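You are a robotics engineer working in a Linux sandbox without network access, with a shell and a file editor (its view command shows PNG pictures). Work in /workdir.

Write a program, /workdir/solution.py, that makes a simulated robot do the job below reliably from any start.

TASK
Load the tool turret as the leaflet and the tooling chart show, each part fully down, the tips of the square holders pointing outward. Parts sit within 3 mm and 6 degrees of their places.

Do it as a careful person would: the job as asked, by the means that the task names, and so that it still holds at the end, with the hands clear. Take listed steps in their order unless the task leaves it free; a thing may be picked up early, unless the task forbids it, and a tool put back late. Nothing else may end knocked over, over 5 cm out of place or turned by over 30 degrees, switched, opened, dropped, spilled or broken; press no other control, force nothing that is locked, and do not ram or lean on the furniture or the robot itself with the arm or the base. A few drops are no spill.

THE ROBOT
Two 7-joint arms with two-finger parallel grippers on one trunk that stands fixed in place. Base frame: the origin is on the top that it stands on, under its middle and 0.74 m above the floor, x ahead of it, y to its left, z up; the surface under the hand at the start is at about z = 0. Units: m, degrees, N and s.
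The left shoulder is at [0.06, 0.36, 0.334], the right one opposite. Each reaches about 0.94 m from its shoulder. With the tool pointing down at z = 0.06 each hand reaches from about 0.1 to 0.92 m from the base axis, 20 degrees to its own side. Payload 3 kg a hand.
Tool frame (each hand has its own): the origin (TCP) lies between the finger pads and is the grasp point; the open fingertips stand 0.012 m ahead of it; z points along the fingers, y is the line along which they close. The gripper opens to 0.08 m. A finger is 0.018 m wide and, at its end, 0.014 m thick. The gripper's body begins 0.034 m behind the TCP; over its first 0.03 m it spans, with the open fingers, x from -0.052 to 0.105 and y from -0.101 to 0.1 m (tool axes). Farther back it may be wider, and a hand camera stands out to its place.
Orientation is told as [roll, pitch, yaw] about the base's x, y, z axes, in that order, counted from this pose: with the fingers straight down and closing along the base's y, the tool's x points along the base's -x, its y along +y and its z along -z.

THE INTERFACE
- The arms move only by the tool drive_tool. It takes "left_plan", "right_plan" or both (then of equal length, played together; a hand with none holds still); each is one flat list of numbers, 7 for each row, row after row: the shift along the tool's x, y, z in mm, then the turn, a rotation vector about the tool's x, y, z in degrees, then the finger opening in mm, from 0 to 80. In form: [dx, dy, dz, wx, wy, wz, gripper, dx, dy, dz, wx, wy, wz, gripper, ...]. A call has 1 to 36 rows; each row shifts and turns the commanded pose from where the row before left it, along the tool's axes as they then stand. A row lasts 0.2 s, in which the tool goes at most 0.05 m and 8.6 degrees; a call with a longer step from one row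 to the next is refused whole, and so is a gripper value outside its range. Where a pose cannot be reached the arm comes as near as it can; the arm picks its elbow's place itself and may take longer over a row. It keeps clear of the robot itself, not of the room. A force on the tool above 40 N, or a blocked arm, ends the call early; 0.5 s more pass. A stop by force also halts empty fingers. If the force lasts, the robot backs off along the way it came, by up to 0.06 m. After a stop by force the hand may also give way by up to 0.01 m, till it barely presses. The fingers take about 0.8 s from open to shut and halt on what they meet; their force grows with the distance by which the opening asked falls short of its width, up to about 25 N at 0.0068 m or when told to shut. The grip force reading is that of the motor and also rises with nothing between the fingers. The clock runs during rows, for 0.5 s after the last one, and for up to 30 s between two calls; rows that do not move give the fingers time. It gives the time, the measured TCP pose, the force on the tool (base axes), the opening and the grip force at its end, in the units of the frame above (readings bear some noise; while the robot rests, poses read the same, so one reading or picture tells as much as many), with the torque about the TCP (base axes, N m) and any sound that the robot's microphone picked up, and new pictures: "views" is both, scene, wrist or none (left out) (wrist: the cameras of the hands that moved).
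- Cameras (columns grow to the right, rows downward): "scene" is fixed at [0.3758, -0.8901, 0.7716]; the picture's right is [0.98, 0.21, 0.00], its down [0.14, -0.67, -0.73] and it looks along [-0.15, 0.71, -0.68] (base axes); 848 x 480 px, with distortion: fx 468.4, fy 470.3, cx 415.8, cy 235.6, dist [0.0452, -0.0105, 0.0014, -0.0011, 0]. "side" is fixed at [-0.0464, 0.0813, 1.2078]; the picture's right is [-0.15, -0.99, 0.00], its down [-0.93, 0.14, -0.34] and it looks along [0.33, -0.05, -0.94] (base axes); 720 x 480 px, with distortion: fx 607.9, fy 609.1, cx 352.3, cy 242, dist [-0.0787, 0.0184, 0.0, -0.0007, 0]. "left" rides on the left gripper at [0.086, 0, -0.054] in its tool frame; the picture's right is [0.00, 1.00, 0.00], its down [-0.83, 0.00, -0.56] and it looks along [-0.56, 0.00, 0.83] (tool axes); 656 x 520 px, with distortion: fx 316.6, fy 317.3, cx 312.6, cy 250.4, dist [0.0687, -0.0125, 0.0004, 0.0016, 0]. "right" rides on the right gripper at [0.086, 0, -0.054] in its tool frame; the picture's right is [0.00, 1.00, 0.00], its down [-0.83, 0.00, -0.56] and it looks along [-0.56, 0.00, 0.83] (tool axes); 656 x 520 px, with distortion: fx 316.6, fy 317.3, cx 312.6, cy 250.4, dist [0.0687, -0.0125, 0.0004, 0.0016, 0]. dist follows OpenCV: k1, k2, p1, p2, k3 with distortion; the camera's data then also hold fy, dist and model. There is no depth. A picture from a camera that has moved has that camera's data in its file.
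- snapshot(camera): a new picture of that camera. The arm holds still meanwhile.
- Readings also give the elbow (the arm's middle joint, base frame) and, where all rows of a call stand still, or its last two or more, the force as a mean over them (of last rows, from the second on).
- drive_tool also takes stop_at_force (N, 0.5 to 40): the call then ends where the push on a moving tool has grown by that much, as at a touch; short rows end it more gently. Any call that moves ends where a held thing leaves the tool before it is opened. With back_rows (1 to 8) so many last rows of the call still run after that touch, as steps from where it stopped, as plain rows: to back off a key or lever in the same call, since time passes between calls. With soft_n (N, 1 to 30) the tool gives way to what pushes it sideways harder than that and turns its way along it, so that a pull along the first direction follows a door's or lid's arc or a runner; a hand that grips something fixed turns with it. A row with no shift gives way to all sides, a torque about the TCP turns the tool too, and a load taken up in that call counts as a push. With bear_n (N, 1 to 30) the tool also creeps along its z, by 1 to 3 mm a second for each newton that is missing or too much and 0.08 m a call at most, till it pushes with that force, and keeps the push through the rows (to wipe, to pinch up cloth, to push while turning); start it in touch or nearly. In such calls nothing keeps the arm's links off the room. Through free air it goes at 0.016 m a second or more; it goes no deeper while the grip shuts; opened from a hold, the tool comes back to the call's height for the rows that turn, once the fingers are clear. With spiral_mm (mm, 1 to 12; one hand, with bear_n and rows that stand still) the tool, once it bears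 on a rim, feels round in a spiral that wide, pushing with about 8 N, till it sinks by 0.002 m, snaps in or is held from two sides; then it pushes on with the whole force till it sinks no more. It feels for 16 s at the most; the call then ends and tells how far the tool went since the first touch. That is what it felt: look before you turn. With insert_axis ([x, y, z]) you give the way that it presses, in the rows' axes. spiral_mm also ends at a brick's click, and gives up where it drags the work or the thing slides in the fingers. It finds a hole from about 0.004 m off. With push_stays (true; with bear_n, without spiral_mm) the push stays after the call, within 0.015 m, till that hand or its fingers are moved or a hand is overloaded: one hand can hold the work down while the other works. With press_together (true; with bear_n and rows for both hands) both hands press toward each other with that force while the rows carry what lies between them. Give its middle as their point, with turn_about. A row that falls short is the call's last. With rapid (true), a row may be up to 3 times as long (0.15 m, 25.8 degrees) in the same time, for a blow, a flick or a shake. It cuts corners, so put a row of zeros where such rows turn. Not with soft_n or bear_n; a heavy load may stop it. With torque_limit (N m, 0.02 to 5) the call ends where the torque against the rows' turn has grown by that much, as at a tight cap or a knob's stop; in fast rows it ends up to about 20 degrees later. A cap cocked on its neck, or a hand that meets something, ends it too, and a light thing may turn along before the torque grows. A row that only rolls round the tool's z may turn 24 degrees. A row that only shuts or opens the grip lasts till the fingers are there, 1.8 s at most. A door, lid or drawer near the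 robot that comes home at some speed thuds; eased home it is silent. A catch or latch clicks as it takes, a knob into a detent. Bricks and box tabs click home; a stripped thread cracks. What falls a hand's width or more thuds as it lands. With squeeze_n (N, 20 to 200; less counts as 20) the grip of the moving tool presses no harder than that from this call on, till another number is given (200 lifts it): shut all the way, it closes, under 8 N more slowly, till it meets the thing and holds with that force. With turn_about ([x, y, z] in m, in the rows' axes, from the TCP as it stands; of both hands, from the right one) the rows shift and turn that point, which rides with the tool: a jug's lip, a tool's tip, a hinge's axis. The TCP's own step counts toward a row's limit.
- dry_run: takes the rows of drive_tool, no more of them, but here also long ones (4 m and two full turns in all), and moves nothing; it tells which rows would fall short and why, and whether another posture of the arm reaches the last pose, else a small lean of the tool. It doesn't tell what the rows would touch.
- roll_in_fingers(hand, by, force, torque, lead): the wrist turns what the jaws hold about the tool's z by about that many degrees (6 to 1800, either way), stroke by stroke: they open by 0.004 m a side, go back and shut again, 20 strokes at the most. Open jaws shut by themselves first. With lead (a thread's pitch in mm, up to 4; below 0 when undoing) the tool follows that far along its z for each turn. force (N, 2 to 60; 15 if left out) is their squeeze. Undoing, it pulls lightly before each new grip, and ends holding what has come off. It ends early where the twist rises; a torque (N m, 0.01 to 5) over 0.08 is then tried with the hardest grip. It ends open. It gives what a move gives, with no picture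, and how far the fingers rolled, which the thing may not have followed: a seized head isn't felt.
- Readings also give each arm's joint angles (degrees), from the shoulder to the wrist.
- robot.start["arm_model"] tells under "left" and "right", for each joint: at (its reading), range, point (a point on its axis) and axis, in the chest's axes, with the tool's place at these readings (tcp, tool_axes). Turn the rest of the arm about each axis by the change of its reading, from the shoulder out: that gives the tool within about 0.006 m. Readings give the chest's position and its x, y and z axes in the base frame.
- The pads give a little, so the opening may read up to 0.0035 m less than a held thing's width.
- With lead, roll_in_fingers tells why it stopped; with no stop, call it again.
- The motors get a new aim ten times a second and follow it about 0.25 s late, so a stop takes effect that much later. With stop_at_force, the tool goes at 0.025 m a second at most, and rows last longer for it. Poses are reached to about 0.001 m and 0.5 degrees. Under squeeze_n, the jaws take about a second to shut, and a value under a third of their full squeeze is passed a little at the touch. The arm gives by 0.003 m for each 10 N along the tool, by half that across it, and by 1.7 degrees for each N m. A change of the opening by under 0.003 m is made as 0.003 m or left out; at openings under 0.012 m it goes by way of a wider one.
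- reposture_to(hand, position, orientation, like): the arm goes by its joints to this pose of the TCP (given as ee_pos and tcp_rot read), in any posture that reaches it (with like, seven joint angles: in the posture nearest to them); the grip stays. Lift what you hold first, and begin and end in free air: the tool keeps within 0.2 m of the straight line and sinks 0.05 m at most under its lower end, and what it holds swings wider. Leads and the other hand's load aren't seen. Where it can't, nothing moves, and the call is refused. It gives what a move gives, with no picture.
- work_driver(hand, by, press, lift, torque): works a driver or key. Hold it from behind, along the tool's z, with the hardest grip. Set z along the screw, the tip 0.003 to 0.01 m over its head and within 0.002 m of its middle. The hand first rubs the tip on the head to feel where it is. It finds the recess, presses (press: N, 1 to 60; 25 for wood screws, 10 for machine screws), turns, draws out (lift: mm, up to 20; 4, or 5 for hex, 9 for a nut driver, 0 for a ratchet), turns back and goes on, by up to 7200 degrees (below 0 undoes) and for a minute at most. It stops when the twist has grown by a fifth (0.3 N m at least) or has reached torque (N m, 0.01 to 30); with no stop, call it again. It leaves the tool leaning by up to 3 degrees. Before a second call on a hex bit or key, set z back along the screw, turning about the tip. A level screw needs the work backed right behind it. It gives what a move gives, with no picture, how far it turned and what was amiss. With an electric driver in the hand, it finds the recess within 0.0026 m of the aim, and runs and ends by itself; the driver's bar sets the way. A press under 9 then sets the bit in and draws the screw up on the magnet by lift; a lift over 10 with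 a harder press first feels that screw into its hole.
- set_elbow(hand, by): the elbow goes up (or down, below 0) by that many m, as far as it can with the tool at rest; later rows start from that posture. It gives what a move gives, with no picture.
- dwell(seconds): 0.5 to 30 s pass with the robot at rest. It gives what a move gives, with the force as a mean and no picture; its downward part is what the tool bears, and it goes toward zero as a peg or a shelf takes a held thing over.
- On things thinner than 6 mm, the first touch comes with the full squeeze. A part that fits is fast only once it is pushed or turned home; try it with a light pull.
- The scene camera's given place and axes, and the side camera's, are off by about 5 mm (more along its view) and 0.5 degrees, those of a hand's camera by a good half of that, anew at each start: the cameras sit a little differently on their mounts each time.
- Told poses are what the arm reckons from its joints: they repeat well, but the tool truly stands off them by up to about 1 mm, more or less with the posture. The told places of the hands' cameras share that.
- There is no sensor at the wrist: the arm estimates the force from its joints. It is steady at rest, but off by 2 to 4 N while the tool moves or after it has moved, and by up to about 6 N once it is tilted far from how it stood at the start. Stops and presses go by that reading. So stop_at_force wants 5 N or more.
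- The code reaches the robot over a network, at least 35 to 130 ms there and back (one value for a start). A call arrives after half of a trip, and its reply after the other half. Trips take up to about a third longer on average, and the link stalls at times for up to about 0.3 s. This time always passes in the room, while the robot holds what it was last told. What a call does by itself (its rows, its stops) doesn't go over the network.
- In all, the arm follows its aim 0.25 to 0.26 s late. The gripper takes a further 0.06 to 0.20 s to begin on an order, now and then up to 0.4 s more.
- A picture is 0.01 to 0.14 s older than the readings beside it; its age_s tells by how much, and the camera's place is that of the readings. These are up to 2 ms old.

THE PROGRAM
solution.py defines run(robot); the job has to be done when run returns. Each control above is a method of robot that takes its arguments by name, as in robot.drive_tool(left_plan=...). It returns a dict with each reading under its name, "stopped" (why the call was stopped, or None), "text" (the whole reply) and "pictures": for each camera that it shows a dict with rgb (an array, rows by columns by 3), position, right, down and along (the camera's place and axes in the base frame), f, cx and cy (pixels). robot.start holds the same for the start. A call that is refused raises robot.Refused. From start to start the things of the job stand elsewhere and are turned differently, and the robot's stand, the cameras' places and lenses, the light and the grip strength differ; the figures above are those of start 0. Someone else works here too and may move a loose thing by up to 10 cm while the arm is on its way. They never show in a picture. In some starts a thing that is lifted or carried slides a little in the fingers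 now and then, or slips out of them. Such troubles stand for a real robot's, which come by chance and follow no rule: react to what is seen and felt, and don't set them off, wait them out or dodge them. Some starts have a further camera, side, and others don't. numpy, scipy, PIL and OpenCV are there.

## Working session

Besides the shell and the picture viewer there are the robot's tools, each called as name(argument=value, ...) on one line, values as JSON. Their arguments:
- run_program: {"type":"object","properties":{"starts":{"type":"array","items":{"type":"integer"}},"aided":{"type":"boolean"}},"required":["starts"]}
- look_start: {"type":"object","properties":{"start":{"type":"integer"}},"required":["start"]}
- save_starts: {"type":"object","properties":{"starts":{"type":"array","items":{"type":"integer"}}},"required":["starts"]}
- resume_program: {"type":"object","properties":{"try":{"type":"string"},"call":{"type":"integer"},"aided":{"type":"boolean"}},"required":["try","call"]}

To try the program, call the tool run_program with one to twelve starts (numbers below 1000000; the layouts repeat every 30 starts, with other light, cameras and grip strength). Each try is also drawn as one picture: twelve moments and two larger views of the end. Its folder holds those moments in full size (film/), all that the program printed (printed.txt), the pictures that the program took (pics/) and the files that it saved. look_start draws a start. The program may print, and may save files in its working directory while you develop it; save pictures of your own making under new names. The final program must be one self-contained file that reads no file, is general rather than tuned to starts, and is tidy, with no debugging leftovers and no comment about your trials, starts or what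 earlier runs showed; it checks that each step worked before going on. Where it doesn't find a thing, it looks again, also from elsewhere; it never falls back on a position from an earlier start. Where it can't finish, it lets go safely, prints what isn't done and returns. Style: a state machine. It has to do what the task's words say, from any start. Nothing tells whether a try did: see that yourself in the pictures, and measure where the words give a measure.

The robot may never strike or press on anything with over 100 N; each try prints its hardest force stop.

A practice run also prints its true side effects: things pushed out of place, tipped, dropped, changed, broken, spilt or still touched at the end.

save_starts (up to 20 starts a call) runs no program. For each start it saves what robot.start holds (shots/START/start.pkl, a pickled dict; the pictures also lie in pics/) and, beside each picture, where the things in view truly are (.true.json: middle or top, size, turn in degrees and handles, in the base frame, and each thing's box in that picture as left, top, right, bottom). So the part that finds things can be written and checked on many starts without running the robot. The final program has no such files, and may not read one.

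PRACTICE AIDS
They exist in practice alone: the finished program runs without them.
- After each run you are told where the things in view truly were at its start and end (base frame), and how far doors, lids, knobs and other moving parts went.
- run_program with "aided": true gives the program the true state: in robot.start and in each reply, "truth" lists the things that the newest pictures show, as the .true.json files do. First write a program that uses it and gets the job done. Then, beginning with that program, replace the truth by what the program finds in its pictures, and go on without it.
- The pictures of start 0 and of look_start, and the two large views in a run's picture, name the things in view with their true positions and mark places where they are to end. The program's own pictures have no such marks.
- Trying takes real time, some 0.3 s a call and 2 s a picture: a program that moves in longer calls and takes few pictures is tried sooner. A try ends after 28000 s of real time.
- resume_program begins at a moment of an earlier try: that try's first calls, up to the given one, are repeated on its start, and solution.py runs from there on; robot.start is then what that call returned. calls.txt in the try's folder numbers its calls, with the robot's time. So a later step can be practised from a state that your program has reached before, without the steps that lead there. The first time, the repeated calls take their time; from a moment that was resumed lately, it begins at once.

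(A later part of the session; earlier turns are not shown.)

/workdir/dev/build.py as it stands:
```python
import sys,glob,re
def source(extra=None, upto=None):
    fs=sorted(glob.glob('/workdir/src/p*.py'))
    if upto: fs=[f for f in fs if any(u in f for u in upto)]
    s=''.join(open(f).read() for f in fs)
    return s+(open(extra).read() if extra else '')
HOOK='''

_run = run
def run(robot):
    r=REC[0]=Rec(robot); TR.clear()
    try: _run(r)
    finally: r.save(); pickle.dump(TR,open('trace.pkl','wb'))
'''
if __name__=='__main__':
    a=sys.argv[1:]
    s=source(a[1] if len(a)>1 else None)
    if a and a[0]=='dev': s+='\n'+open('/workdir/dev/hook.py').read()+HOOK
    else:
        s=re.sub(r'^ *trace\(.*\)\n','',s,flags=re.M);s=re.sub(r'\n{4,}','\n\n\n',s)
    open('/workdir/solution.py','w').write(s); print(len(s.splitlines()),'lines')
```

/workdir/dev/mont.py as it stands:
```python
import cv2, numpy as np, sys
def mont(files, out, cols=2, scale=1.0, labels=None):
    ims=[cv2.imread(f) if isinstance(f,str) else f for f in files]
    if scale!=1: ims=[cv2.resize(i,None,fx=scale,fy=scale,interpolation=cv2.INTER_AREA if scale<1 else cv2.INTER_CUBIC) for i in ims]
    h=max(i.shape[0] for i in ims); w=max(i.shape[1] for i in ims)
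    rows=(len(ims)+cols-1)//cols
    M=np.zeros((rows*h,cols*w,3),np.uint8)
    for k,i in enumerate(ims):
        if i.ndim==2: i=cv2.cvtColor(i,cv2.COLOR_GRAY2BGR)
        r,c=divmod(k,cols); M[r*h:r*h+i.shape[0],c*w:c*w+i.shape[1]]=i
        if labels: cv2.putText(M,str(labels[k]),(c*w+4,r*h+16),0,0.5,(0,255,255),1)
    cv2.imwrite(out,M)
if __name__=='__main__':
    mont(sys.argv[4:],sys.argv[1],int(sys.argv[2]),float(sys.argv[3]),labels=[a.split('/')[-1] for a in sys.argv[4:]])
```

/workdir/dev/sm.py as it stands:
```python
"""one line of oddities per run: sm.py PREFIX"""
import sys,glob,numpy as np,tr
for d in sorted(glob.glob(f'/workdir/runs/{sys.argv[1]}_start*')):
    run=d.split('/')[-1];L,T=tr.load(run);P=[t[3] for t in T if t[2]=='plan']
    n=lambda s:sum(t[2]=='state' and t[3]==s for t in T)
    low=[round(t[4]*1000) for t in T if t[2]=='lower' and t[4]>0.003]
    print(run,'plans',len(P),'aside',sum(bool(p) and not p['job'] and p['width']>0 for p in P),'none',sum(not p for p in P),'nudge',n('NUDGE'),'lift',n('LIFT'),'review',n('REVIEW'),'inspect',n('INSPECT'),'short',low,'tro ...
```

```bash
cd /workdir; cat src/p9_machine.py
```

```text
# ------------------------------------------------------------------------- the state machine

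State = enum.Enum("State", "SURVEY CHOOSE APPROACH NUDGE GRIP LIFT CARRY ALIGN LOWER RELEASE "
                           "RECOVER REVIEW INSPECT LET_GO DONE")
IN_HAND, BELOW = 0.13, 0.22                               # how far a part is from the camera
MOST_TROUBLES, MOST_CARRIES, MOST_SEARCHES, MOST_ATTEMPTS = 30, 70, 3, 4


class Loader:
    """Each state is the method of that name; it checks its own result and returns the next state."""

    def __init__(self, robot):
        self.rig = Rig(robot)
        self.scene = self.rig.scene
        self.planner = Planner(self.rig)
        self.eyes = Eyes(self.planner)
        self.arm = self.rig.arms[0]
        self.plan = None                                  # the carry in hand
        self.target = None                                # the tool pose that the hand is making for
        self.doubt = None                                 # the place to look at after a trouble
        self.doubted = []                                 # places where a thing was missed, and looked for since
        self.retaken = Counter()                          # by kind, how often a load was hard to make out
        self.troubles = self.carries = self.searches = self.attempts = self.new_aims = 0
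        self.inspected = False

    def run(self):
        state = State.SURVEY
        while state is not State.DONE:
            try:
                trace("state", state.name)
                state = getattr(self, state.name.lower())()
            except (Trouble, self.rig.robot.Refused, ValueError, LookupError, cv2.error) as trouble:
                print(f"{state.name.lower()}: {trouble}")
                trace("trouble", type(trouble).__name__, str(trouble), __import__("traceback").format_exc())
                self.troubles += 1
                if state in (State.GRIP, State.NUDGE):
                    self.planner.failed.append(self.target)
                state = (State.DONE if state is State.LET_GO else
                         State.RECOVER if self.troubles < MOST_TROUBLES else State.LET_GO)
        placed = self.scene.placed()
        undone = [f"{kind.name} in station {station}" for kind, station in JOBS if (kind, station) not in placed]
        print("Not done: " + ", ".join(undone) if undone else "The turret is loaded.")

    def survey(self):
        """Finds all things, and how the cameras sit on the hands."""
        self.scene.things[:] = self.scene.all(MAST, FOOT) + [UNSEEN]
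        for arm in self.rig.arms:
            self.rig.rise(arm, 0.34 - arm.pose[2, 3])
        views = self.eyes.everywhere(scatter=min(self.troubles, 1))
        self.scene.things.remove(UNSEEN)
        self.scene.balance(views)
        self.scene.find_bench(views)
        self.scene.search_furniture(views)
        if any(self.scene.missing()[kind] for kind in (TURRET, *BOARDS)):
            self.scene.bench = None
            raise Trouble("the turret or a board is not to be seen")
        self.scene.calibrate(views)
        self.scene.prop_boards(views)
        self.scene.search_parts(views)
        hub = self.scene.all(TURRET)[0].middle
        for arm in self.rig.arms[::-1]:
            views += self.eyes.around(hub, 0.22, arm)
        self.scene.calibrate(views)
        for part in self.scene.all(*PARTS):
            self.scene.confirm(part, views)
        self.doubt = hub
        return State.REVIEW if self.scene.missing() else State.CHOOSE

    def choose(self):
        """Plans the next carry for the first step of the leaflet that is not done."""
        placed = self.scene.placed()
        steps = [[job for job in step if job not in placed] for step in STEPS]
        if not any(steps):
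            return State.LET_GO if self.inspected else State.INSPECT
        jobs = next(filter(None, steps))
        self.plan = self.planner.next_carry(jobs, placed)
        trace("plan", self.plan)
        if self.plan and self.carries < MOST_CARRIES:
            self.arm, self.inspected = self.plan.arm, False
            return State.APPROACH
        self.searches += 1
        self.doubt = None
        for arm in self.rig.arms:
            arm.barred.clear()
        for part in self.scene.all(*dict(jobs)):
            if self.searches == 2 and part not in placed.values():
                self.scene.forget(part)
        return State.REVIEW if self.searches <= MOST_SEARCHES and not self.plan else State.LET_GO

    def sight(self, view):
        """Checks the part before the hand and its neighbours; tells by how far the aim had to change."""
        part, before = self.plan.part, self.plan.part.pose
        missed = [part] if view.shows(part, self.scene.things) and not self.scene.confirm(part, [view]) else []
        for thing in missed + self.scene.gone(view):
            if all(norm(thing.middle - place) > 0.006 for place in self.doubted):
                self.doubted.append(thing.middle)
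                self.doubt = thing.middle
                raise Trouble(f"a {thing.kind.name} is not where it was")
        aim, self.target = self.target, part.pose @ inverse(before) @ self.target
        return norm(self.target[:3, 3] - aim[:3, 3]) + 0.01 * norm(rotvec(self.target[:3, :3] @ aim[:3, :3].T))

    def approach(self):
        """Brings the open hand over the part, and looks whether it is still there."""
        arm, part = self.arm, self.plan.part
        self.target, self.doubt = self.plan.pick.tool, part.middle
        self.rig.park(self.rig.other(arm))
        width = self.plan.width
        self.rig.set_fingers(arm, opening_for(self.target, width, self.scene.without(part)) if width else 2 * PLAY)
        try:
            self.rig.travel(arm, self.plan.pick.hover)
        except NoWay:
            return State.CHOOSE
        self.carries += 1
        if self.sight(self.eyes.snap(arm, BELOW)) > 0.004 * (1 + self.new_aims):
            self.new_aims += 1
            return State.CHOOSE
        return State.GRIP if width else State.NUDGE

    def nudge(self):
        """Comes down behind a part that is hemmed in and pushes it gently toward the open; then seeks it anew."""
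        arm, part, push = self.arm, self.plan.part, self.plan.goal
        self.rig.glide(arm, shifted(self.target, RISE * Z))
        self.rig.glide(arm, self.target, 0.005, force=7)
        self.rig.feel(arm, shifted(self.target, push), 0.004, 7)
        self.scene.forget(part)
        self.doubt = part.middle + (arm.pose - self.target)[:3, 3]
        self.rig.rise(arm, RISE)
        return State.REVIEW

    def grip(self):
        """Comes down round the part, shuts the fingers and checks their opening."""
        arm, part = self.arm, self.plan.part
        self.rig.glide(arm, shifted(self.target, RISE * Z))
        self.rig.glide(arm, self.target, 0.005, force=7)
        view = self.eyes.snap(arm, IN_HAND)
        correction = self.sight(view)
        inverted = self.scene.upside_down(part, view)
        if inverted:
            part.pose = part.pose @ STOPPER.end_for_end
        if inverted or correction > 0.012:
            self.rig.rise(arm, RISE)
            return State.CHOOSE
        if correction > 0.001:
            self.rig.glide(arm, self.target, 0.003, force=7)
        opening = arm.asked
        self.rig.set_fingers(arm, 0)
        trace("grip", part, self.plan.width, arm.opening)
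        if not -0.0035 < arm.opening - self.plan.width < 0.002:
            self.rig.set_fingers(arm, opening)
            self.scene.forget(part)
            raise Trouble(f"the fingers did not close on the {part.kind.name}")
        self.scene.things.remove(part)
        arm.load = Thing(part.kind, inverse(self.target) @ part.pose)
        self.attempts = self.new_aims = 0
        return State.LIFT

    @property
    def wary(self):
        """Whether the load has to be set down in the open and taken anew."""
        return self.attempts > MOST_ATTEMPTS

    def measure(self, view):
        """Sees how the load lies in the fingers, and tells whether that is much as before and plain to see."""
        load, axis = self.arm.load, self.arm.load.axis
        edges = self.scene.measure(load, view).edges
        swung = angle_between(load.axis, axis) > rad(15)
        if not self.wary and edges < (0.6 if swung else 0.36 if self.retaken[load.kind] < 2 else 0):
            self.retaken[load.kind] += not swung
            self.attempts = MOST_ATTEMPTS + 1
        return not swung and not self.wary

    def lift(self):
        """Lifts the part clear and looks how it lies in the fingers."""
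        arm, part = self.arm, self.plan.part
        self.rig.rise(arm, RISE)
        self.check_hold()
        view = self.eyes.snap(arm, IN_HAND)
        self.measure(view)
        if self.scene.upside_down(Thing(part.kind, view.tool @ arm.load.pose), view):
            part.pose, arm.load.pose = part.pose @ STOPPER.end_for_end, arm.load.pose @ STOPPER.end_for_end
        return State.CARRY

    def carry(self):
        """Takes the load over its goal; failing that, or after mishaps, over a place where it can be set aside."""
        arm, plan = self.arm, self.plan
        self.attempts += 1
        ways = ways_to_let_go(plan.part.kind) + [DOWN @ arm.load.pose[:3, :3]]
        for goal in itertools.chain([plan.goal], self.planner.rests(plan.part, ways), [plan.part.pose]):
            if self.wary and self.scene.socketed(np.reshape(goal, (-1, 4, 4))[0]):
                continue
            for _ in range(3):
                stance = self.planner.set_down(arm, goal)
                if not stance:
                    break
                with contextlib.suppress(NoWay):
                    self.rig.travel(arm, stance.hover)
                    self.plan = plan._replace(goal=stance.tool @ arm.load.pose,
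                                              job=plan.job if goal is plan.goal else None)
                    return State.ALIGN
        raise Trouble(f"there is no place for the {plan.part.kind.name}")

    def aim(self):
        """Sees where the load is in the fingers and where its seat is; tells whether the stance still suits."""
        arm, goal = self.arm, self.plan.goal
        self.check_hold()
        before, view = goal @ inverse(arm.load.pose), self.eyes.snap(arm, IN_HAND)
        error = np.zeros(3)
        if self.plan.job:
            error = self.scene.register(view, Thing(arm.load.kind, view.tool @ arm.load.pose))
        self.measure(view)
        self.target = shifted(goal @ inverse(arm.load.pose), error)
        if self.wary and self.scene.socketed(goal):
            return False
        change = norm(apply(self.target, BODY_POINTS) - apply(before, BODY_POINTS)).max()
        return change < 0.008 or self.attempts > 2 * MOST_ATTEMPTS

    def align(self):
        """Brings the load in line with its goal, and down to just above a socket."""
        arm = self.arm
        if not self.aim():
            return State.CARRY
        self.rig.glide(arm, shifted(self.target, RISE * Z))
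        if self.scene.socketed(self.plan.goal):
            heights = np.arange(0, RISE, 0.002)
            gaps = clearance(self.scene.things,
                             apply(shifted(self.plan.goal, heights[:, None] * Z), arm.load.kind.shank.vertices))
            near = heights[min(np.argmax(gaps > 0.008) or len(heights), len(heights) - 1)]
            self.rig.glide(arm, shifted(self.target, near * Z), 0.005, force=8)
            if not self.aim():
                self.rig.rise(arm, RISE - near)
                return State.CARRY
            self.rig.glide(arm, shifted(self.target, near * Z), 0.003)
        return State.LOWER

    def lower(self):
        """Sets the load down till it bears; at a socket, feels for the hole if it stops on the rim."""
        arm = self.arm
        if self.press() > 0.003 and self.scene.socketed(self.plan.goal):
            down = (-arm.pose[2, :3]).tolist()
            self.rig.command("drive_tool", **{f"{arm.name}_plan": [0.0] * 14}, bear_n=8, spiral_mm=4, insert_axis=down)
            if (short := self.press()) > 0.003:
                raise Trouble(f"the {arm.load.kind.name} stops {short * 1000:.0f} mm short")
            if not self.measure(self.eyes.snap(arm, IN_HAND)):
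                raise Trouble(f"the {arm.load.kind.name} may have swung in the fingers")
        return State.RELEASE

    def press(self):
        """Goes straight down until the load bears; tells how far it is from being fully down."""
        arm = self.arm
        depth = arm.pose[2, 3] - self.target[2, 3] + (0.012 if self.wary else 0.002)
        self.check_hold()
        self.rig.feel(arm, shifted(arm.pose, -depth * Z), 0.0025, 10 if self.plan.job else 7)
        trace("lower", None, arm.pose[2, 3] - self.target[2, 3], np.zeros(3))
        self.check_hold()
        return arm.pose[2, 3] - self.target[2, 3]

    def release(self):
        """Lets go, rises, and looks whether the part stays as it was set."""
        arm, part = self.arm, self.plan.part
        self.rig.set_fingers(arm, opening_for(arm.pose, round(arm.opening, 3), self.scene.things))
        arm.load, part.pose = None, self.plan.goal
        self.doubt = part.middle
        self.scene.things.append(part)
        self.planner.shifts[part] += not self.plan.job
        self.rig.rise(arm, RISE)
        view = self.eyes.snap(arm, BELOW)
        if self.plan.job:
            self.scene.register(view, part)
            self.searches = 0
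        verdict = view.shows(part, self.scene.things) and self.scene.confirm(part, [view])
        return State.CHOOSE if verdict and verdict.edges > (0.4 if self.plan.job else 0.5) else State.REVIEW

    def holds(self):
        return self.arm.load is not None and self.arm.opening > 0.008

    def check_hold(self):
        if not self.holds():
            raise Trouble(f"the {self.arm.load.kind.name} slipped out")

    def recover(self):
        """Gets the hand clear after a trouble; a part that is still held is carried on."""
        arm = self.arm
        if self.scene.bench is None:
            return State.SURVEY
        if self.holds():
            self.rig.rise(arm, 0.14 - (arm.pose @ arm.load.pose)[2, 3])
            self.attempts += 1
            self.measure(self.eyes.snap(arm, IN_HAND))
            return State.CARRY
        if arm.load:
            arm.load, self.doubt = None, arm.pose[:3, 3] * (1, 1, 0)
        self.rig.rise(arm, 0.22 - arm.pose[2, 3])
        return State.REVIEW

    def review(self):
        """Looks again where there is doubt; for what stays missing, over the whole bench and at likely places."""
        views, visited = [], []
        self.scene.hints.clear()
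        if self.doubt is not None:
            views = self.eyes.around(self.doubt, 0.28)
            self.scene.review(views)
        if self.scene.missing() or not views:
            self.scene.review(views + self.eyes.everywhere(scatter=1))
        while len(visited) < 3 and (place := self.scene.best_hint(visited)) is not None:
            visited.append(place)
            self.scene.review(self.eyes.around(place, 0.24), lenient=True)
        trace("review", self.scene)
        return State.CHOOSE

    def inspect(self):
        """Looks at the loaded turret from all sides."""
        hub = self.scene.all(TURRET)[0].middle + 0.05 * Z
        self.scene.review([view for arm in self.rig.arms for view in self.eyes.around(hub, 0.28, arm)])
        self.inspected = True
        return State.CHOOSE

    def let_go(self):
        """Sets down what is still held, and takes both hands away."""
        arm = self.arm
        if self.holds():
            self.rig.feel(arm, shifted(arm.pose, -arm.pose[2, 3] * Z), 0.005, 7)
            self.rig.set_fingers(arm, arm.opening + 2 * PLAY)
        arm.load = None
        for arm in (arm, self.rig.other(arm)):
            self.rig.rise(arm, 0.22 - arm.pose[2, 3])
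            with contextlib.suppress(NoWay):
                self.rig.park(arm)
        return State.DONE


def run(robot):
    Loader(robot).run()
```

```bash
cd /workdir/dev; export OMP_NUM_THREADS=1 OPENBLAS_NUM_THREADS=1; cat tr.py; python sm.py 031; python sm.py 024
```

```text
"""Print the trace of a run, with the truth beside it.  tr.py RUN [from to] [-g]"""
import sys,pickle,numpy as np,glob
from scipy.spatial.transform import Rotation as R
np.set_printoptions(precision=2,suppress=True,linewidth=200)
TN={'round holder':'round tool holder','square holder':'square tool holder','red stopper':'blanking stopper','sleeve':'reducing sleeve'}
MID={'round holder':(0,0,.034),'square holder':(.012,0,.0325),'red stopper':(0,0,.022),'sleeve':(0,0,.019),'stock stop':(0,0,.034),'twist drill':(0,0,.058),'reamer':(0,0,.045),'boring bar':(0,0,.046),'holder stand':(0,0,.019),'tool stand':(0,0,.016)}
def path(run): return glob.glob(f'/workdir/runs/{run}')[0]
def load(run):
    p=path(run);return pickle.load(open(p+'/rec.pkl','rb')),pickle.load(open(p+'/trace.pkl','rb'))
def mid(th): return (th[1]@np.r_[MID[th[0]],1])[:3]
def tilt(P): return np.degrees(np.arccos(np.clip(P[2,2],-1,1)))
def vs(L,i,th):
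    j=i
    while j>0 and L[j][0]!='snapshot': j-=1
    T=[t for t in (L[j][2].get('truth') or []) if t['name']==TN.get(th[0],th[0])]
    if not T: return None
    t=min(T,key=lambda t:np.linalg.norm(mid(th)-t['centre']));return (mid(th)-t['centre'])*1000,t['tilt']
def err(L,i,th):
    v=vs(L,i,th)
    return '' if v is None else f'err{np.round(v[0],1)} tilt {tilt(th[1]):.1f}/{v[1]}'
if __name__=='__main__':
    a=[x for x in sys.argv[1:] if x[0]!='-'];L,T=load(a[0]);lo,hi=(int(a[1]),int(a[2])) if len(a)>2 else (0,1e9)
    last=lo
    for i,cpu,tag,*x in T:
        if not lo<=i<=hi: continue
        for k in range(last+1,i+1):
            r=L[k][2]
            if isinstance(r,str): 'found no way' in r or print(k,'REFUSED',L[k][0],r[:150])
            elif r.get('stopped'): ('changed by as much' in r['stopped'] or 'it sank' in r['stopped']) or print(k,'STOP',r['stopped'][:90])
        last=i
        if tag=='state':
            if x[0] in('REVIEW','INSPECT','LET_GO','DROPPED','GIVEUP','NUDGE') or '-s' in sys.argv: print(i,f'--{x[0]} cpu {cpu:.0f} real {L[i][3]:.0f}')
        elif tag=='trouble': print(i,'!! TROUBLE',x[1] if x[0] in('Trouble','NoWay') else x[2][-900:])
        elif tag=='plan':
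            p=x[0];print(i,'== PLAN',p and f"{p['part'][0]} {np.round(mid(p['part'])*1000)} tilt {tilt(p['part'][1]):.0f} {p['arm']} lean {180-tilt(p['tool']):.0f} cost {p['cost']:.1f} job {p['job']} q {np.round(np.degrees(p['hover'])).astype(int)}")
        elif tag=='confirm' and ('-c' in sys.argv or x[1][2]<0.6 or x[1][3]<0.33): print(i,'confirm',x[0][0],x[1][1:],'moved',np.round((x[0][1]-x[2])[:3,3]*1000,1),err(L,i,x[0]))
        elif tag=='measure' and '-q' not in sys.argv: print(i,'measure',x[1][1:],'d',np.round((mid(x[0])-mid((x[0][0],x[2])))*1000,1),'rot %.1f'%np.degrees(np.linalg.norm(R.from_matrix(x[0][1][:3,:3]@x[2][:3,:3].T).as_rotvec())),err(L,i,x[0]))
        elif tag=='register' and '-r' in sys.argv: print(i,'register',np.round(x[0]*1000,1),round(x[1],2))
        elif tag=='glance' and (x[1][2]<0.5 or '-g' in sys.argv): print(i,'glance',x[0][0],x[1][1:],err(L,i,x[0]))
        elif tag=='flange' and ('-q' not in sys.argv or abs(x[1]-0.0005)>0.0003): print(i,'flange %.2f'%(x[1]*1000),err(L,i,x[0]))
        elif tag=='grip' and '-q' not in sys.argv: print(i,'grip',x[1],x[2])
        elif tag in('lower','spiral') and ('-q' not in sys.argv or x[1]>0.0012): print(i,tag,'short %.1f'%(x[1]*1000),x[2],(x[0] or '')[31:50])
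        elif tag in('lead','socket','settle') and '-l' in sys.argv: print(i,tag,x[0][0],np.round(mid(x[0])*1000) if x[0][0] in MID else '',round(tilt(x[0][1])),*[v[1:] for v in x[1:]])
    print('calls',len(L),'cpu %.0f real %.0f'%(T[-1][1],L[-1][3]))
031_start220 plans 14 aside 0 none 0 nudge 0 lift 14 review 0 inspect 1 short [] trouble 0 cpu 124
031_start221 plans 15 aside 1 none 0 nudge 0 lift 15 review 0 inspect 1 short [] trouble 0 cpu 160
031_start222 plans 15 aside 1 none 4 nudge 0 lift 10 review 7 inspect 0 short [28, 37, 30, 37, 29] trouble 5 cpu 184
031_start223 plans 16 aside 1 none 0 nudge 0 lift 16 review 1 inspect 1 short [4, 22, 17, 39] trouble 1 cpu 171
031_start224 plans 15 aside 0 none 0 nudge 0 lift 15 review 2 inspect 1 short [32, 19, 32, 20, 40] trouble 2 cpu 169
031_start225 plans 17 aside 1 none 0 nudge 0 lift 16 review 1 inspect 1 short [28, 28] trouble 1 cpu 175
031_start226 plans 17 aside 2 none 0 nudge 0 lift 16 review 1 inspect 1 short [6] trouble 1 cpu 153
031_start227 plans 9 aside 1 none 4 nudge 0 lift 5 review 4 inspect 0 short [] trouble 1 cpu 257
031_start228 plans 14 aside 0 none 0 nudge 0 lift 14 review 0 inspect 1 short [28, 19] trouble 0 cpu 158
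031_start229 plans 15 aside 0 none 0 nudge 0 lift 14 review 2 inspect 1 short [29, 17, 36] trouble 0 cpu 168
024_start127 plans 21 aside 2 none 0 nudge 0 lift 19 review 4 inspect 1 short [] trouble 3 cpu 190
024_start130 plans 14 aside 0 none 0 nudge 0 lift 14 review 0 inspect 1 short [] trouble 0 cpu 135
024_start131 plans 15 aside 1 none 0 nudge 0 lift 15 review 0 inspect 1 short [12] trouble 0 cpu 159
024_start132 plans 15 aside 0 none 0 nudge 0 lift 14 review 2 inspect 1 short [24] trouble 1 cpu 144
024_start134 plans 15 aside 0 none 0 nudge 0 lift 15 review 1 inspect 1 short [7] trouble 0 cpu 175
024_start136 plans 14 aside 0 none 0 nudge 0 lift 14 review 0 inspect 1 short [] trouble 0 cpu 148
024_start139 plans 16 aside 1 none 0 nudge 0 lift 15 review 2 inspect 1 short [] trouble 1 cpu 202
024_start140 plans 16 aside 1 none 0 nudge 0 lift 15 review 3 inspect 1 short [15, 39] trouble 1 cpu 225
```

```bash
cd /workdir/dev; export OMP_NUM_THREADS=1 OPENBLAS_NUM_THREADS=1; python tr.py 031_start222 -r | cut -c1-190 | head -120
```

```text
53 == PLAN square holder [547. 134.  33.] tilt 0 left lean 15 cost 1.9 job 1 q [ 20  18   3 127  22  40  60]
60 confirm square holder [0.42 0.44 0.59] moved [0.1 0.3 0. ] err[ 0.6 -0.4 -0.5] tilt 0.0/0
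61 grip 0.04 0.04
63 measure [0.37 0.46 0.57] d [0.5 0.1 0.2] rot 0.0 err[ 0.3 -0.3 -0.5] tilt 0.4/0
63 measure [0.37 0.46 0.57] d [0.5 0.1 0.2] rot 0.0 err[ 0.3 -0.3 -0.5] tilt 0.4/0
73 register [0.8 0.1 0.5] 0.67
73 measure [0.3  0.42 0.58] d [ 0.1  0.1 -0.1] rot 0.0 err[-1.  -0.7 -1. ] tilt 0.2/0
73 measure [0.3  0.42 0.58] d [ 0.1  0.1 -0.1] rot 0.0 err[-1.  -0.7 -1. ] tilt 0.2/0
76 register [0.3 0.4 1. ] 0.61
76 measure [0.29 0.41 0.58] d [-0.4  0.2  0.3] rot 0.0 err[-0.1 -0.8 -1.1] tilt 0.2/1
76 measure [0.29 0.41 0.58] d [-0.4  0.2  0.3] rot 0.0 err[-0.1 -0.8 -1.1] tilt 0.2/1
79 lower short 28.1 [0. 0. 0.] 
81 lower short -0.9 [0. 0. 0.] 
82 measure [0.24 0.42 0.56] d [ 0.3 -0.1 -0.2] rot 0.0 err[-0.2 -0.1 -0.7] tilt 0.4/0
82 measure [0.24 0.42 0.56] d [ 0.3 -0.1 -0.2] rot 0.0 err[-0.2 -0.1 -0.7] tilt 0.4/0
85 register [0.7 0.4 0.2] 0.65
85 == PLAN square holder [ 264. -736.   33.] tilt 0 right lean 0 cost 1.9 job 6 q [-57   4  -3 149   1  26 -36]
95 confirm square holder [0.54 0.57 0.53] moved [ 0.7 -0.1  0. ] err[ 0.7 -0.  -0.5] tilt 0.0/0
96 grip 0.04 0.04
98 measure [0.51 0.62 0.56] d [-0.6 -0.2 -0.5] rot 0.0 err[ 0.3 -0.6 -0.3] tilt 0.0/0
98 measure [0.51 0.62 0.56] d [-0.6 -0.2 -0.5] rot 0.0 err[ 0.3 -0.6 -0.3] tilt 0.0/0
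102 register [-1.1 -0.3 -0.3] 0.65
102 measure [0.35 0.8  0.62] d [ 0.1 -0.3  0.2] rot 0.0 err[0.3 0.2 0.2] tilt 0.1/0
105 register [-1.  -0.2 -0.1] 0.61
105 measure [0.14 0.81 0.61] d [ 0.2  0.  -0.2] rot 0.0 err[-0.  -0.5 -0.3] tilt 0.1/0
107 lower short -0.1 [0. 0. 0.] 
110 register [-1.2 -0.2  0.1] 0.76
110 == PLAN red stopper [409.  44.  22.] tilt 0 left lean 0 cost 1.7 job 3 q [ 33  11   9 143  -4  26   2]
119 flange 0.44 err[ 0.1 -0.3  0. ] tilt 0.0/0
120 grip 0.02 0.0189
122 measure [0.35 0.93 0.78] d [-0.5 -0.  -0.4] rot 0.0 err[-0.1 -0.1 -0.4] tilt 0.2/0
122 flange 0.49 err[-0.1 -0.1 -0.4] tilt 0.2/0
125 register [-0.   0.5  0.7] 0.6
125 measure [0.81 0.91 0.81] d [-0.2 -0.1  0.1] rot 0.0 err[-0.1 -0.5 -0.4] tilt 0.2/0
128 register [0.  0.8 0.7] 0.52
128 measure [0.76 0.9  0.86] d [ 0.   0.2 -0.2] rot 0.0 err[ 0.1 -1.7 -0.1] tilt 0.1/0
130 lower short -0.5 [0. 0. 0.] 
133 register [0.1 0.8 0.8] 0.6
133 == PLAN red stopper [ 339. -342.   22.] tilt 0 left lean 0 cost 3.2 job 8 q [ 46  58  34  69 -33  62  -9]
139 flange 0.00 err[ 0.3 -0.3  0. ] tilt 0.0/0
140 grip 0.02 0.0189
142 measure [0.86 0.92 0.79] d [-0.3 -0.1  0.1] rot 0.0 err[-0.1 -0.6 -0.4] tilt 0.2/0
142 flange 0.23 err[-0.1 -0.6 -0.4] tilt 0.2/0
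144 register [-0.2  0.   0.2] 0.62
144 measure [0.86 0.91 0.83] d [-0.1 -0.1 -0. ] rot 0.0 err[ 0.1 -0.6 -0.3] tilt 0.0/0
147 register [-0.8  0.5  0.9] 0.57
147 measure [0.89 0.94 0.82] d [ 0.1  0.2 -0.1] rot 0.0 err[ 1.1 -1.5 -1.2] tilt 0.0/0
149 lower short -0.9 [0. 0. 0.] 
152 register [-0.  -0.   0.4] 0.69
152 == PLAN round holder [412. -81.  34.] tilt 0 left lean 0 cost 2.8 job 2 q [ 37  20  14 124  -8  37 -58]
159 grip 0.039 0.0389
161 measure [0.52 0.97 0.7 ] d [ 0.1  0.4 -0.4] rot 0.0 err[-0.2 -0.8 -0.4] tilt 0.4/0
164 register [0.5 0.7 0.5] 0.57
164 measure [0.83 0.96 0.71] d [-0.1  0.1 -0.1] rot 0.0 err[-0.9 -1.1 -0.6] tilt 0.1/1
167 register [0.6 0.6 0.7] 0.42
167 measure [0.77 0.93 0.71] d [ 0.1 -0.2  0. ] rot 0.0 err[-1.1 -1.2 -0.5] tilt 0.1/1
169 lower short -0.5 [0. 0. 0.] 
172 register [0.6 0.5 0.7] 0.55
172 == PLAN round holder [ 215. -132.   34.] tilt 0 left lean 0 cost 1.8 job 4 q [  60   14   12  134   -5   32 -152]
179 grip 0.039 0.0389
181 measure [0.74 0.94 0.64] d [0.1 0.4 0.3] rot 0.0 err[ 0.2 -0.9 -0. ] tilt 0.2/0
184 register [ 0.3  0.4 -0.5] 0.62
184 measure [0.49 0.95 0.64] d [-0.  -0.3 -0.2] rot 0.0 err[ 0.9 -1.6  0.4] tilt 0.1/0
187 register [ 0.2  0.8 -0.6] 0.5
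187 measure [0.53 0.96 0.64] d [0.2 0.4 0.2] rot 0.0 err[ 1.1 -1.1  0.5] tilt 0.1/0
189 lower short 0.9 [0. 0. 0.] 
192 register [ 0.5  0.5 -0.5] 0.67
192 == PLAN round holder [ 462. -515.   34.] tilt 0 right lean 15 cost 1.4 job 5 q [-26   8   6 140  -3  47  -3]
199 confirm round holder [-0.71  0.14  0.06] moved [ 4. -1.  0.] err[-15.2  55.7   8. ] tilt 0.0/76
199 confirm round holder [-0.71  0.14  0.06] moved [ 4. -1.  0.] err[-15.2  55.7   8. ] tilt 0.0/76
199 !! TROUBLE a round holder is not where it was
200 --REVIEW cpu 90 real 731
206 confirm round holder [-0.44  0.25  0.08] moved [ 0.  -0.7  0. ] err[-16.2  48.   14. ] tilt 0.0/90
206 == PLAN round holder [ 153. -497.   34.] tilt 0 right lean 45 cost 5.4 job 7 q [-46 -11 -11 167  -2  68   2]
214 grip 0.039 0.0389
216 measure [0.81 0.91 0.46] d [ 0.4 -1.3  0.2] rot 0.0 err[-0.4 -0.6  0.8] tilt 0.4/0
216 measure [0.84 0.93 0.68] d [ 5.4 -7.8 -0.2] rot 16.1 err[ 4.6 -7.2  0.3] tilt 16.1/0
220 register [-0.6 -0.4  0.4] 0.82
220 measure [0.68 0.97 0.7 ] d [-0.7 -1.9  0. ] rot 0.0 err[-1.7  7.1 -2.3] tilt 0.2/16
223 register [-0.2  0.1  0.6] 0.79
223 measure [0.71 0.97 0.72] d [ 0.7  0.5 -0. ] rot 0.0 err[-2.2  7.4 -2.6] tilt 0.2/16
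226 lower short 36.9 [0. 0. 0.] 
229 lower short 29.7 [0. 0. 0.] 
229 !! TROUBLE the round holder stops 30 mm short
231 measure [0.71 0.98 0.69] d [-0.4  0.2 -0. ] rot 0.0 err[-2.1  7.6 -2.1] tilt 0.5/16
233 register [-0.5 -0.1  0.3] 0.83
233 measure [0.69 0.98 0.69] d [ 0.1 -0.3  0. ] rot 0.0 err[-1.5  7.7 -2.3] tilt 0.3/16
236 register [-0.2  0.3  0.6] 0.79
236 measure [0.71 0.98 0.73] d [-0.1  0.2 -0. ] rot 0.0 err[-1.7  7.  -3.4] tilt 0.2/16
239 lower short 36.8 [0. 0. 0.] 
242 lower short 29.5 [0. 0. 0.] 
242 !! TROUBLE the round holder stops 29 mm short
244 measure [0.73 0.98 0.7 ] d [-0.   0.1 -0. ] rot 0.0 err[-1.9  7.8 -2.4] tilt 1.0/15
248 STOP stopped (right hand): the held thing left the tool; the commanded pose is now the measured
248 !! TROUBLE the right arm was stopped (stopped (right hand): the held thing left the tool; the commanded pose is now the measured one)
249 --REVIEW cpu 113 real 863
255 == PLAN round holder [ 431. -741.   20.] tilt 90 right lean 30 cost 5.1 job 7 q [-25  30 -13 115 -22  56 -40]
262 grip 0.039 0.0389
264 measure [0.88 0.94 0.79] d [-0.3 -0.7 -0.1] rot 0.0 err[-0.3  0.2 -0.7] tilt 89.9/90
275 register [-0.7 -0.4  0.5] 0.75
275 measure [0.27 0.96 0.86] d [ 0.1  0.1 -0. ] rot 0.0 err[-0.1 -0.4 -0.6] tilt 0.1/0
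278 register [-0.6  0.2  0.5] 0.57
278 measure [0.29 0.96 0.83] d [-0.1 -0.   0.2] rot 0.0 err[ 0.2 -0.8  0. ] tilt 0.0/0
280 lower short -0.1 [0. 0. 0.] 
283 register [-0.7 -0.5  0.5] 0.79
283 == PLAN round holder [ 479. -563.   20.] tilt 90 right lean 15 cost 6.9 job None q [  6  12 -30 151 -32  10  80]
295 grip 0.039 0.0385
297 measure [0.6  0.96 0.58] d [-0.5 -0.3  0.4] rot 0.0 err[ 0.3 -3.5  0.3] tilt 89.7/90
297 measure [0.6  0.96 0.58] d [-0.5 -0.3  0.4] rot 0.0 err[ 0.3 -3.5  0.3] tilt 89.7/90
302 measure [0.68 0.82 0.43] d [-0.8 -0.1  0.2] rot 0.0 err[-0.1  0.1 -3.3] tilt 0.1/0
302 measure [0.81 0.89 0.61] d [-5.8  2.8  2.1] rot 10.4 err[-5.1  3.  -1.3] tilt 10.5/0
304 measure [0.8  0.89 0.63] d [ 0.3 -0.1 -0. ] rot 0.0 err[-4.4  1.7 -2.9] tilt 0.1/11
306 lower short -1.4 [0. 0. 0.] 
309 confirm round holder [0.23 0.53 0.19] moved [ 1.4 -1.4  0. ] err[-8.6  4.6  0. ] tilt 0.0/0
309 --REVIEW cpu 143 real 1006
315 confirm round holder [0.25 0.6  0.23] moved [ 2.4 -0.5  0. ] err[-7.6  5.5  0. ] tilt 0.0/0
315 == PLAN round holder [ 330. -746.   34.] tilt 0 right lean 15 cost 1.4 job 5 q [-34  10 -18 139 -19  37 -56]
322 grip 0.039 0.0389
324 measure [0.83 0.94 0.6 ] d [ 1.  -0.   0.7] rot 0.0 err[ 0.4 -0.2 -0.3] tilt 0.1/0
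324 measure [0.83 0.94 0.6 ] d [ 1.  -0.   0.7] rot 0.0 err[ 0.4 -0.2 -0.3] tilt 0.1/0
```

```bash
cd /workdir/dev; export OMP_NUM_THREADS=1 OPENBLAS_NUM_THREADS=1; cat lk.py; cat zm.py; cat mt.py; diff -r /tmp/src_a /workdir/src | head -150
```

```text
"""Rebuild the looks of a recorded run."""
import sys,time,os,glob,pickle;sys.path.insert(0,'/workdir/dev')
from build import source
from mont import mont
import tr as TRM
TRACE=[]
def trace(*a): TRACE.append(a)
exec(compile(source(),'sol','exec'))
np.set_printoptions(precision=2,suppress=True,linewidth=190)
KINDS={k.name:k for k in [*PARTS,*FURNITURE,MAST,FOOT]}
class Run:
    def __init__(s,run):
        s.p=TRM.path(run);s.L,s.T=TRM.load(run)
        files=[f for f in sorted(glob.glob(s.p+'/pics/*.png'),key=lambda f:int(os.path.basename(f).split('_')[0])) if not os.path.basename(f).startswith('000_')]
        idx=[i for i,l in enumerate(s.L) if l[0]=='snapshot'];s.files=dict(zip(idx[::-1],files[::-1]));s.snaps={t[0]:t for t in s.T if t[2]=='snap'}
    def look(s,i,arms=None,reach=None):
        _,_,_,v,scn,*rr=s.snaps[i];j=i;reach=reach or (rr[0] if rr else 0.13 if v['load'] else np.inf)
        while s.L[j][0]=='snapshot' or isinstance(s.L[j][2],str): j-=1
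        own=arms is None
        arms=arms or [Arm(h,s.L[0][2]) for h in('left','right')]
        for a in arms: a.read(s.L[j][2])
        k=int(v['arm']=='right');arm=arms[k]
        if own: arm.mount=v['mount'];arm.white=v['white']
        arm.load=v['load'] and Thing(KINDS[v['load'][0]],v['load'][1])
        p=dict(s.L[i][2]['pictures'][arm.name]);p['rgb']=cv2.imread(s.files[i])[:,:,::-1].copy()
        view=View(arm,arms[1-k],p,reach)
        if arm.white is not None: view.develop()
        sc=Scene(arms);sc.things[:]=[Thing(KINDS[n],P) for n,P in scn['things'] if n in KINDS];sc.things+=[Thing(prop(t.kind),t.pose) for t in sc.all(*BOARDS)]
        if scn['bench'] is not None:
            lo,hi=scn['bench'].min(0),scn['bench'].max(0);sc.bench=Thing(Kind('bench',[box(lo[0],hi[0],lo[1],hi[1],-0.001,0,'bench')]));sc.things.append(Thing(Kind('wall',[box(hi[0]+0.015,1,lo[1],hi[1],0,0.9)])))
        view.truth=s.L[i][2].get('truth') or []
        return view,sc,arm
def draw(view,things,z=1,crop=None,dots=True,others=None):
    im=np.ascontiguousarray(cv2.resize(view.rgb[:,:,::-1],None,fx=z,fy=z,interpolation=cv2.INTER_CUBIC));m=cv2.resize(view.open*1,None,fx=z,fy=z,interpolation=0)==0;im[m]=im[m]*0.7
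    for t in things if dots else []:
        p,n,c=view.outline(t,others or things)
        for u,v in ((view.project(apply(t.pose,p))+0.5)*z).astype(int): im[v,u]=(0,255,0) if t.kind in PARTS else (255,0,255)
    if crop: x,y,w,h=(int(c*z) for c in crop);im=im[y:y+h,x:x+w]
    return im
if __name__=='__main__':
    r=Run(sys.argv[1]);ims=[]
    full='-f' in sys.argv
    for i in [int(x) for x in sys.argv[2:] if x[0]!='-']:
        v,sc,arm=r.look(i);th=sc.things+([Thing(arm.load.kind,v.tool@arm.load.pose)] if arm.load else [])
        ims.append(draw(v,th) if full else draw(v,th,2,(215,200,200,290)))
    mont(ims,'/workdir/view/a.png',3 if full else 4)
"""zoom on the thing nearest x y in given snaps: zm.py RUN x y calls..."""
from lk import *
r=Run(sys.argv[1]);xy=np.array(sys.argv[2:4],float);ims=[]
for i in map(int,sys.argv[4:]):
    i=max(k for k in r.snaps if k<=i)
    v,sc,arm=r.look(i);p=min(sc.all(*PARTS),key=lambda p:norm(p.middle[:2]-xy))
    t=min(v.truth,key=lambda t:norm(np.array(t['centre'][:2])-xy));print(i,{k:t[k] for k in t if k!='box'})
    print('   ',p.kind.name,p.middle*1000,np.array(sc.judge(p,[v])),p.middle*1000)
    c=v.project(p.middle);h=0.05*v.focal[0]/v.depth(p.middle);z=190/h
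    for dots in (False,True):
        im=draw(v,[p],z,dots=dots,others=sc.things);im=cv2.copyMakeBorder(im,190,190,190,190,0);x,y=(c*z).astype(int)
        ims.append(im[y:y+380,x:x+380])
mont(ims,'/workdir/view/a.png',4)
"""replay the in-hand measurements of runs: mt.py RUN... ; prints those that are off or were changed"""
from lk import *
def one(r,i,verbose=False):
    v,sc,arm=r.look(i);load=arm.load;before=v.tool@load.pose;TRACE.clear();t=time.time()
    verdict=sc.measure(load,v);P=v.tool@load.pose
    a,b=TRM.vs(r.L,i,(load.kind.name,before)),TRM.vs(r.L,i,(load.kind.name,P))
    if b is None: return None
    def bad(P,x): return norm(x[0])>3.5 or min(abs(TRM.tilt(P)-x[1]),abs(180-TRM.tilt(P)-x[1]))>4
    swung=norm(rotvec(P[:3,:3]@before[:3,:3].T))>0.001
    if bad(P,b) or swung or verbose:
        print(os.path.basename(r.p),i,load.kind.name,'BAD' if bad(P,b) else 'ok ','was',np.round(a[0],1),f'{TRM.tilt(before):.0f}','now',np.round(b[0],1),f'{TRM.tilt(P):.0f}/{b[1]}',np.array(TRACE[0][2][2:]),np.array(verdict[2:]),flush=True)
    if verbose:
        for x in TRACE:
            if x[0]=='swung': print('    ',np.round(TRM.vs(r.L,i,(load.kind.name,x[1].pose))[0],1),f'{TRM.tilt(x[1].pose):.0f}',np.array(x[2][1:]))
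    return TRACE[0][2].edges,time.time()-t
if __name__=='__main__':
    if sys.argv[-1].isdigit():
        r=Run(sys.argv[1])
        for i in sys.argv[2:]: one(r,int(i),True)
    else:
      for run in sys.argv[1:]:
        r=Run(run);R=np.array([x for i,s in r.snaps.items() if s[3]['load'] for x in [one(r,i)] if x])
        print(run,len(R),'edges<0.6: %.2f'%(R[:,0]<0.6).mean(),'time %.1f'%R[:,1].sum(),flush=True)
diff -r /tmp/src_a/p2_things.py /workdir/src/p2_things.py
13,14c13,15
<     key is the solid that shows best, faces are flat shapes on the solids, lying gives tilt and spin
<     of the other ways in which it can rest, and guards are zones that the robot will not enter.
---
>     key is the solid that shows best. faces are flat shapes on the solids, and lit ones those that stand out
>     only when they are turned up to the light. lying gives tilt and spin of the other ways in which it can rest,
>     and guards are zones that the robot will not enter.
17c18
<     def __init__(self, name, solids, key=0, faces=(), sockets=(), holds=(), lying=(), guards=()):
---
>     def __init__(self, name, solids, key=0, faces=(), lit=(), sockets=(), holds=(), lying=(), guards=()):
26c27,31
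<         self.shank, self.key, self.guards = solids[0], solids[key], list(guards)
---
>         self.shank, self.key, self.lit, self.guards = solids[0], solids[key], list(lit), list(guards)
> 
>     def shapes(self, pose):
>         """All that shows of a thing of this kind at the pose."""
>         return self.solids + (self.lit if pose[2, 2] > 0.7 else []) + self.faces
49c54
<              faces=[face(0.0188, 0.0679, "black sheen"), face(0.0108, 0.068, "dark")],
---
>              faces=[face(0.0108, 0.068, "dark")], lit=[face(0.0188, 0.0679, "black sheen")],
57c62
<                box(0.02, 0.04, -0.006, 0.006, 0.047, 0.059, "black dark"),
---
>                Solid([(0.02, -0.006), (0.039, -0.006), (0.044, 0.006), (0.02, 0.006)], 0.047, 0.059, "black dark"),
59,60c64,65
<               faces=[face(oblong(-0.019, 0.019, -0.019, 0.019), 0.062, "grey")]
<               + [face(0.004, 0.064, "black", (x, 0)) for x in (-0.009, 0.009)],
---
>               faces=[face(0.004, 0.0648, "black", (x, 0)) for x in (-0.009, 0.009)],
>               lit=[face(oblong(-0.019, 0.019, -0.019, 0.019), 0.062, "grey")],
65c70
<               lying=[(90, 90), (90, 180), (90, 270), (180, 0)])
---
>               lying=[(90, 90), (90, 180), (90, 270), (169, 90), (169, 270), (180, 0)])
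diff -r /tmp/src_a/p4_vision.py /workdir/src/p4_vision.py
125c125
<             entry, colour = paint(thing.kind.solids + thing.kind.faces, camera, rays)
---
>             entry, colour = paint(thing.kind.shapes(thing.pose), camera, rays)
158c158
<         for solid in thing.kind.solids + thing.kind.faces:
---
>         for solid in thing.kind.shapes(thing.pose):
288a289
>         shapes = kind.shapes(poses[0]) if kind in PARTS else kind.solids
293,294c294
<             gains = self.weigh(kind.solids + kind.faces[:2] * (kind in PARTS),
<                                tries.reshape(-1, 4, 4))[0].reshape(len(poses), -1)
---
>             gains = self.weigh(shapes, tries.reshape(-1, 4, 4))[0].reshape(len(poses), -1)
diff -r /tmp/src_a/p5_scene.py /workdir/src/p5_scene.py
173c173
<             thing.pose = poses[evidence.weigh(thing.kind.solids + thing.kind.faces, poses)[0].argmax()]
---
>             thing.pose = poses[evidence.weigh(thing.kind.shapes(thing.pose), poses)[0].argmax()]
204c204
<         return Verdict(*np.ravel(evidence.weigh(thing.kind.solids + thing.kind.faces, thing.pose[None])), edges)
---
>         return Verdict(*np.ravel(evidence.weigh(thing.kind.shapes(thing.pose), thing.pose[None])), edges)
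247c247
<                 verdict = self.judge(thing, near)
---
>                 verdict = self.settle(thing, near) if lenient else self.judge(thing, near)
diff -r /tmp/src_a/p9_machine.py /workdir/src/p9_machine.py
8c8
< MOST_TROUBLES, MOST_CARRIES, MOST_SEARCHES, MOST_ATTEMPTS = 30, 45, 3, 4
---
> MOST_TROUBLES, MOST_CARRIES, MOST_SEARCHES, MOST_ATTEMPTS = 30, 70, 3, 4
25c25
<         self.troubles = self.carries = self.searches = self.attempts = 0
---
>         self.troubles = self.carries = self.searches = self.attempts = self.new_aims = 0
116c116,117
<         if self.sight(self.eyes.snap(arm, BELOW)) > 0.004:
---
>         if self.sight(self.eyes.snap(arm, BELOW)) > 0.004 * (1 + self.new_aims):
>             self.new_aims += 1
154c155,156
<         arm.load, self.attempts = Thing(part.kind, inverse(self.target) @ part.pose), 0
---
>         arm.load = Thing(part.kind, inverse(self.target) @ part.pose)
>         self.attempts = self.new_aims = 0
```

```bash
cd /workdir/dev; export OMP_NUM_THREADS=1 OPENBLAS_NUM_THREADS=1; python lk.py 031_start222 216 220 223 231 297 302 304 324; python mt.py 031_start222 216 302
```

```text
031_start222 216 round holder BAD was [-0.8  0.7  0.6] 0 now [ 4.6 -7.1  0.3] 16/0 [0.91 0.46] [0.93 0.68]
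     [  9.5 -13.3  17.2] 90 [0.67 0.84 0.23]
     [ 4.8 -7.3  0.6] 17 [0.85 0.93 0.67]
     [ 4.8 -7.3  0.6] 17 [0.85 0.93 0.67]
     [ 4.7 -7.3  0.6] 17 [0.85 0.93 0.67]
     [ 4.6 -7.1  0.3] 16 [0.84 0.93 0.68]
     [-4.5  4.6  2.5] 56 [0.68 0.87 0.24]
     [-10.8  12.8  20.3] 88 [0.5  0.87 0.22]
031_start222 302 round holder BAD was [ 0.7  0.1 -3.5] 0 now [-5.2  3.  -1.4] 11/0 [0.82 0.43] [0.88 0.62]
     [ 7.8 -4.5 23.7] 90 [0.32 0.7  0.21]
     [ 5.9 -3.4 10.2] 60 [0.49 0.73 0.21]
     [-5.1  3.  -1.3] 10 [0.81 0.89 0.61]
     [-5.1  2.9 -1.3] 10 [0.81 0.89 0.61]
     [-5.2  3.  -1.4] 11 [0.81 0.88 0.62]
     [-16.2   9.4  15.4] 95 [0.45 0.72 0.28]
     [-18.2  10.5  17.3] 105 [0.49 0.75 0.22]
```

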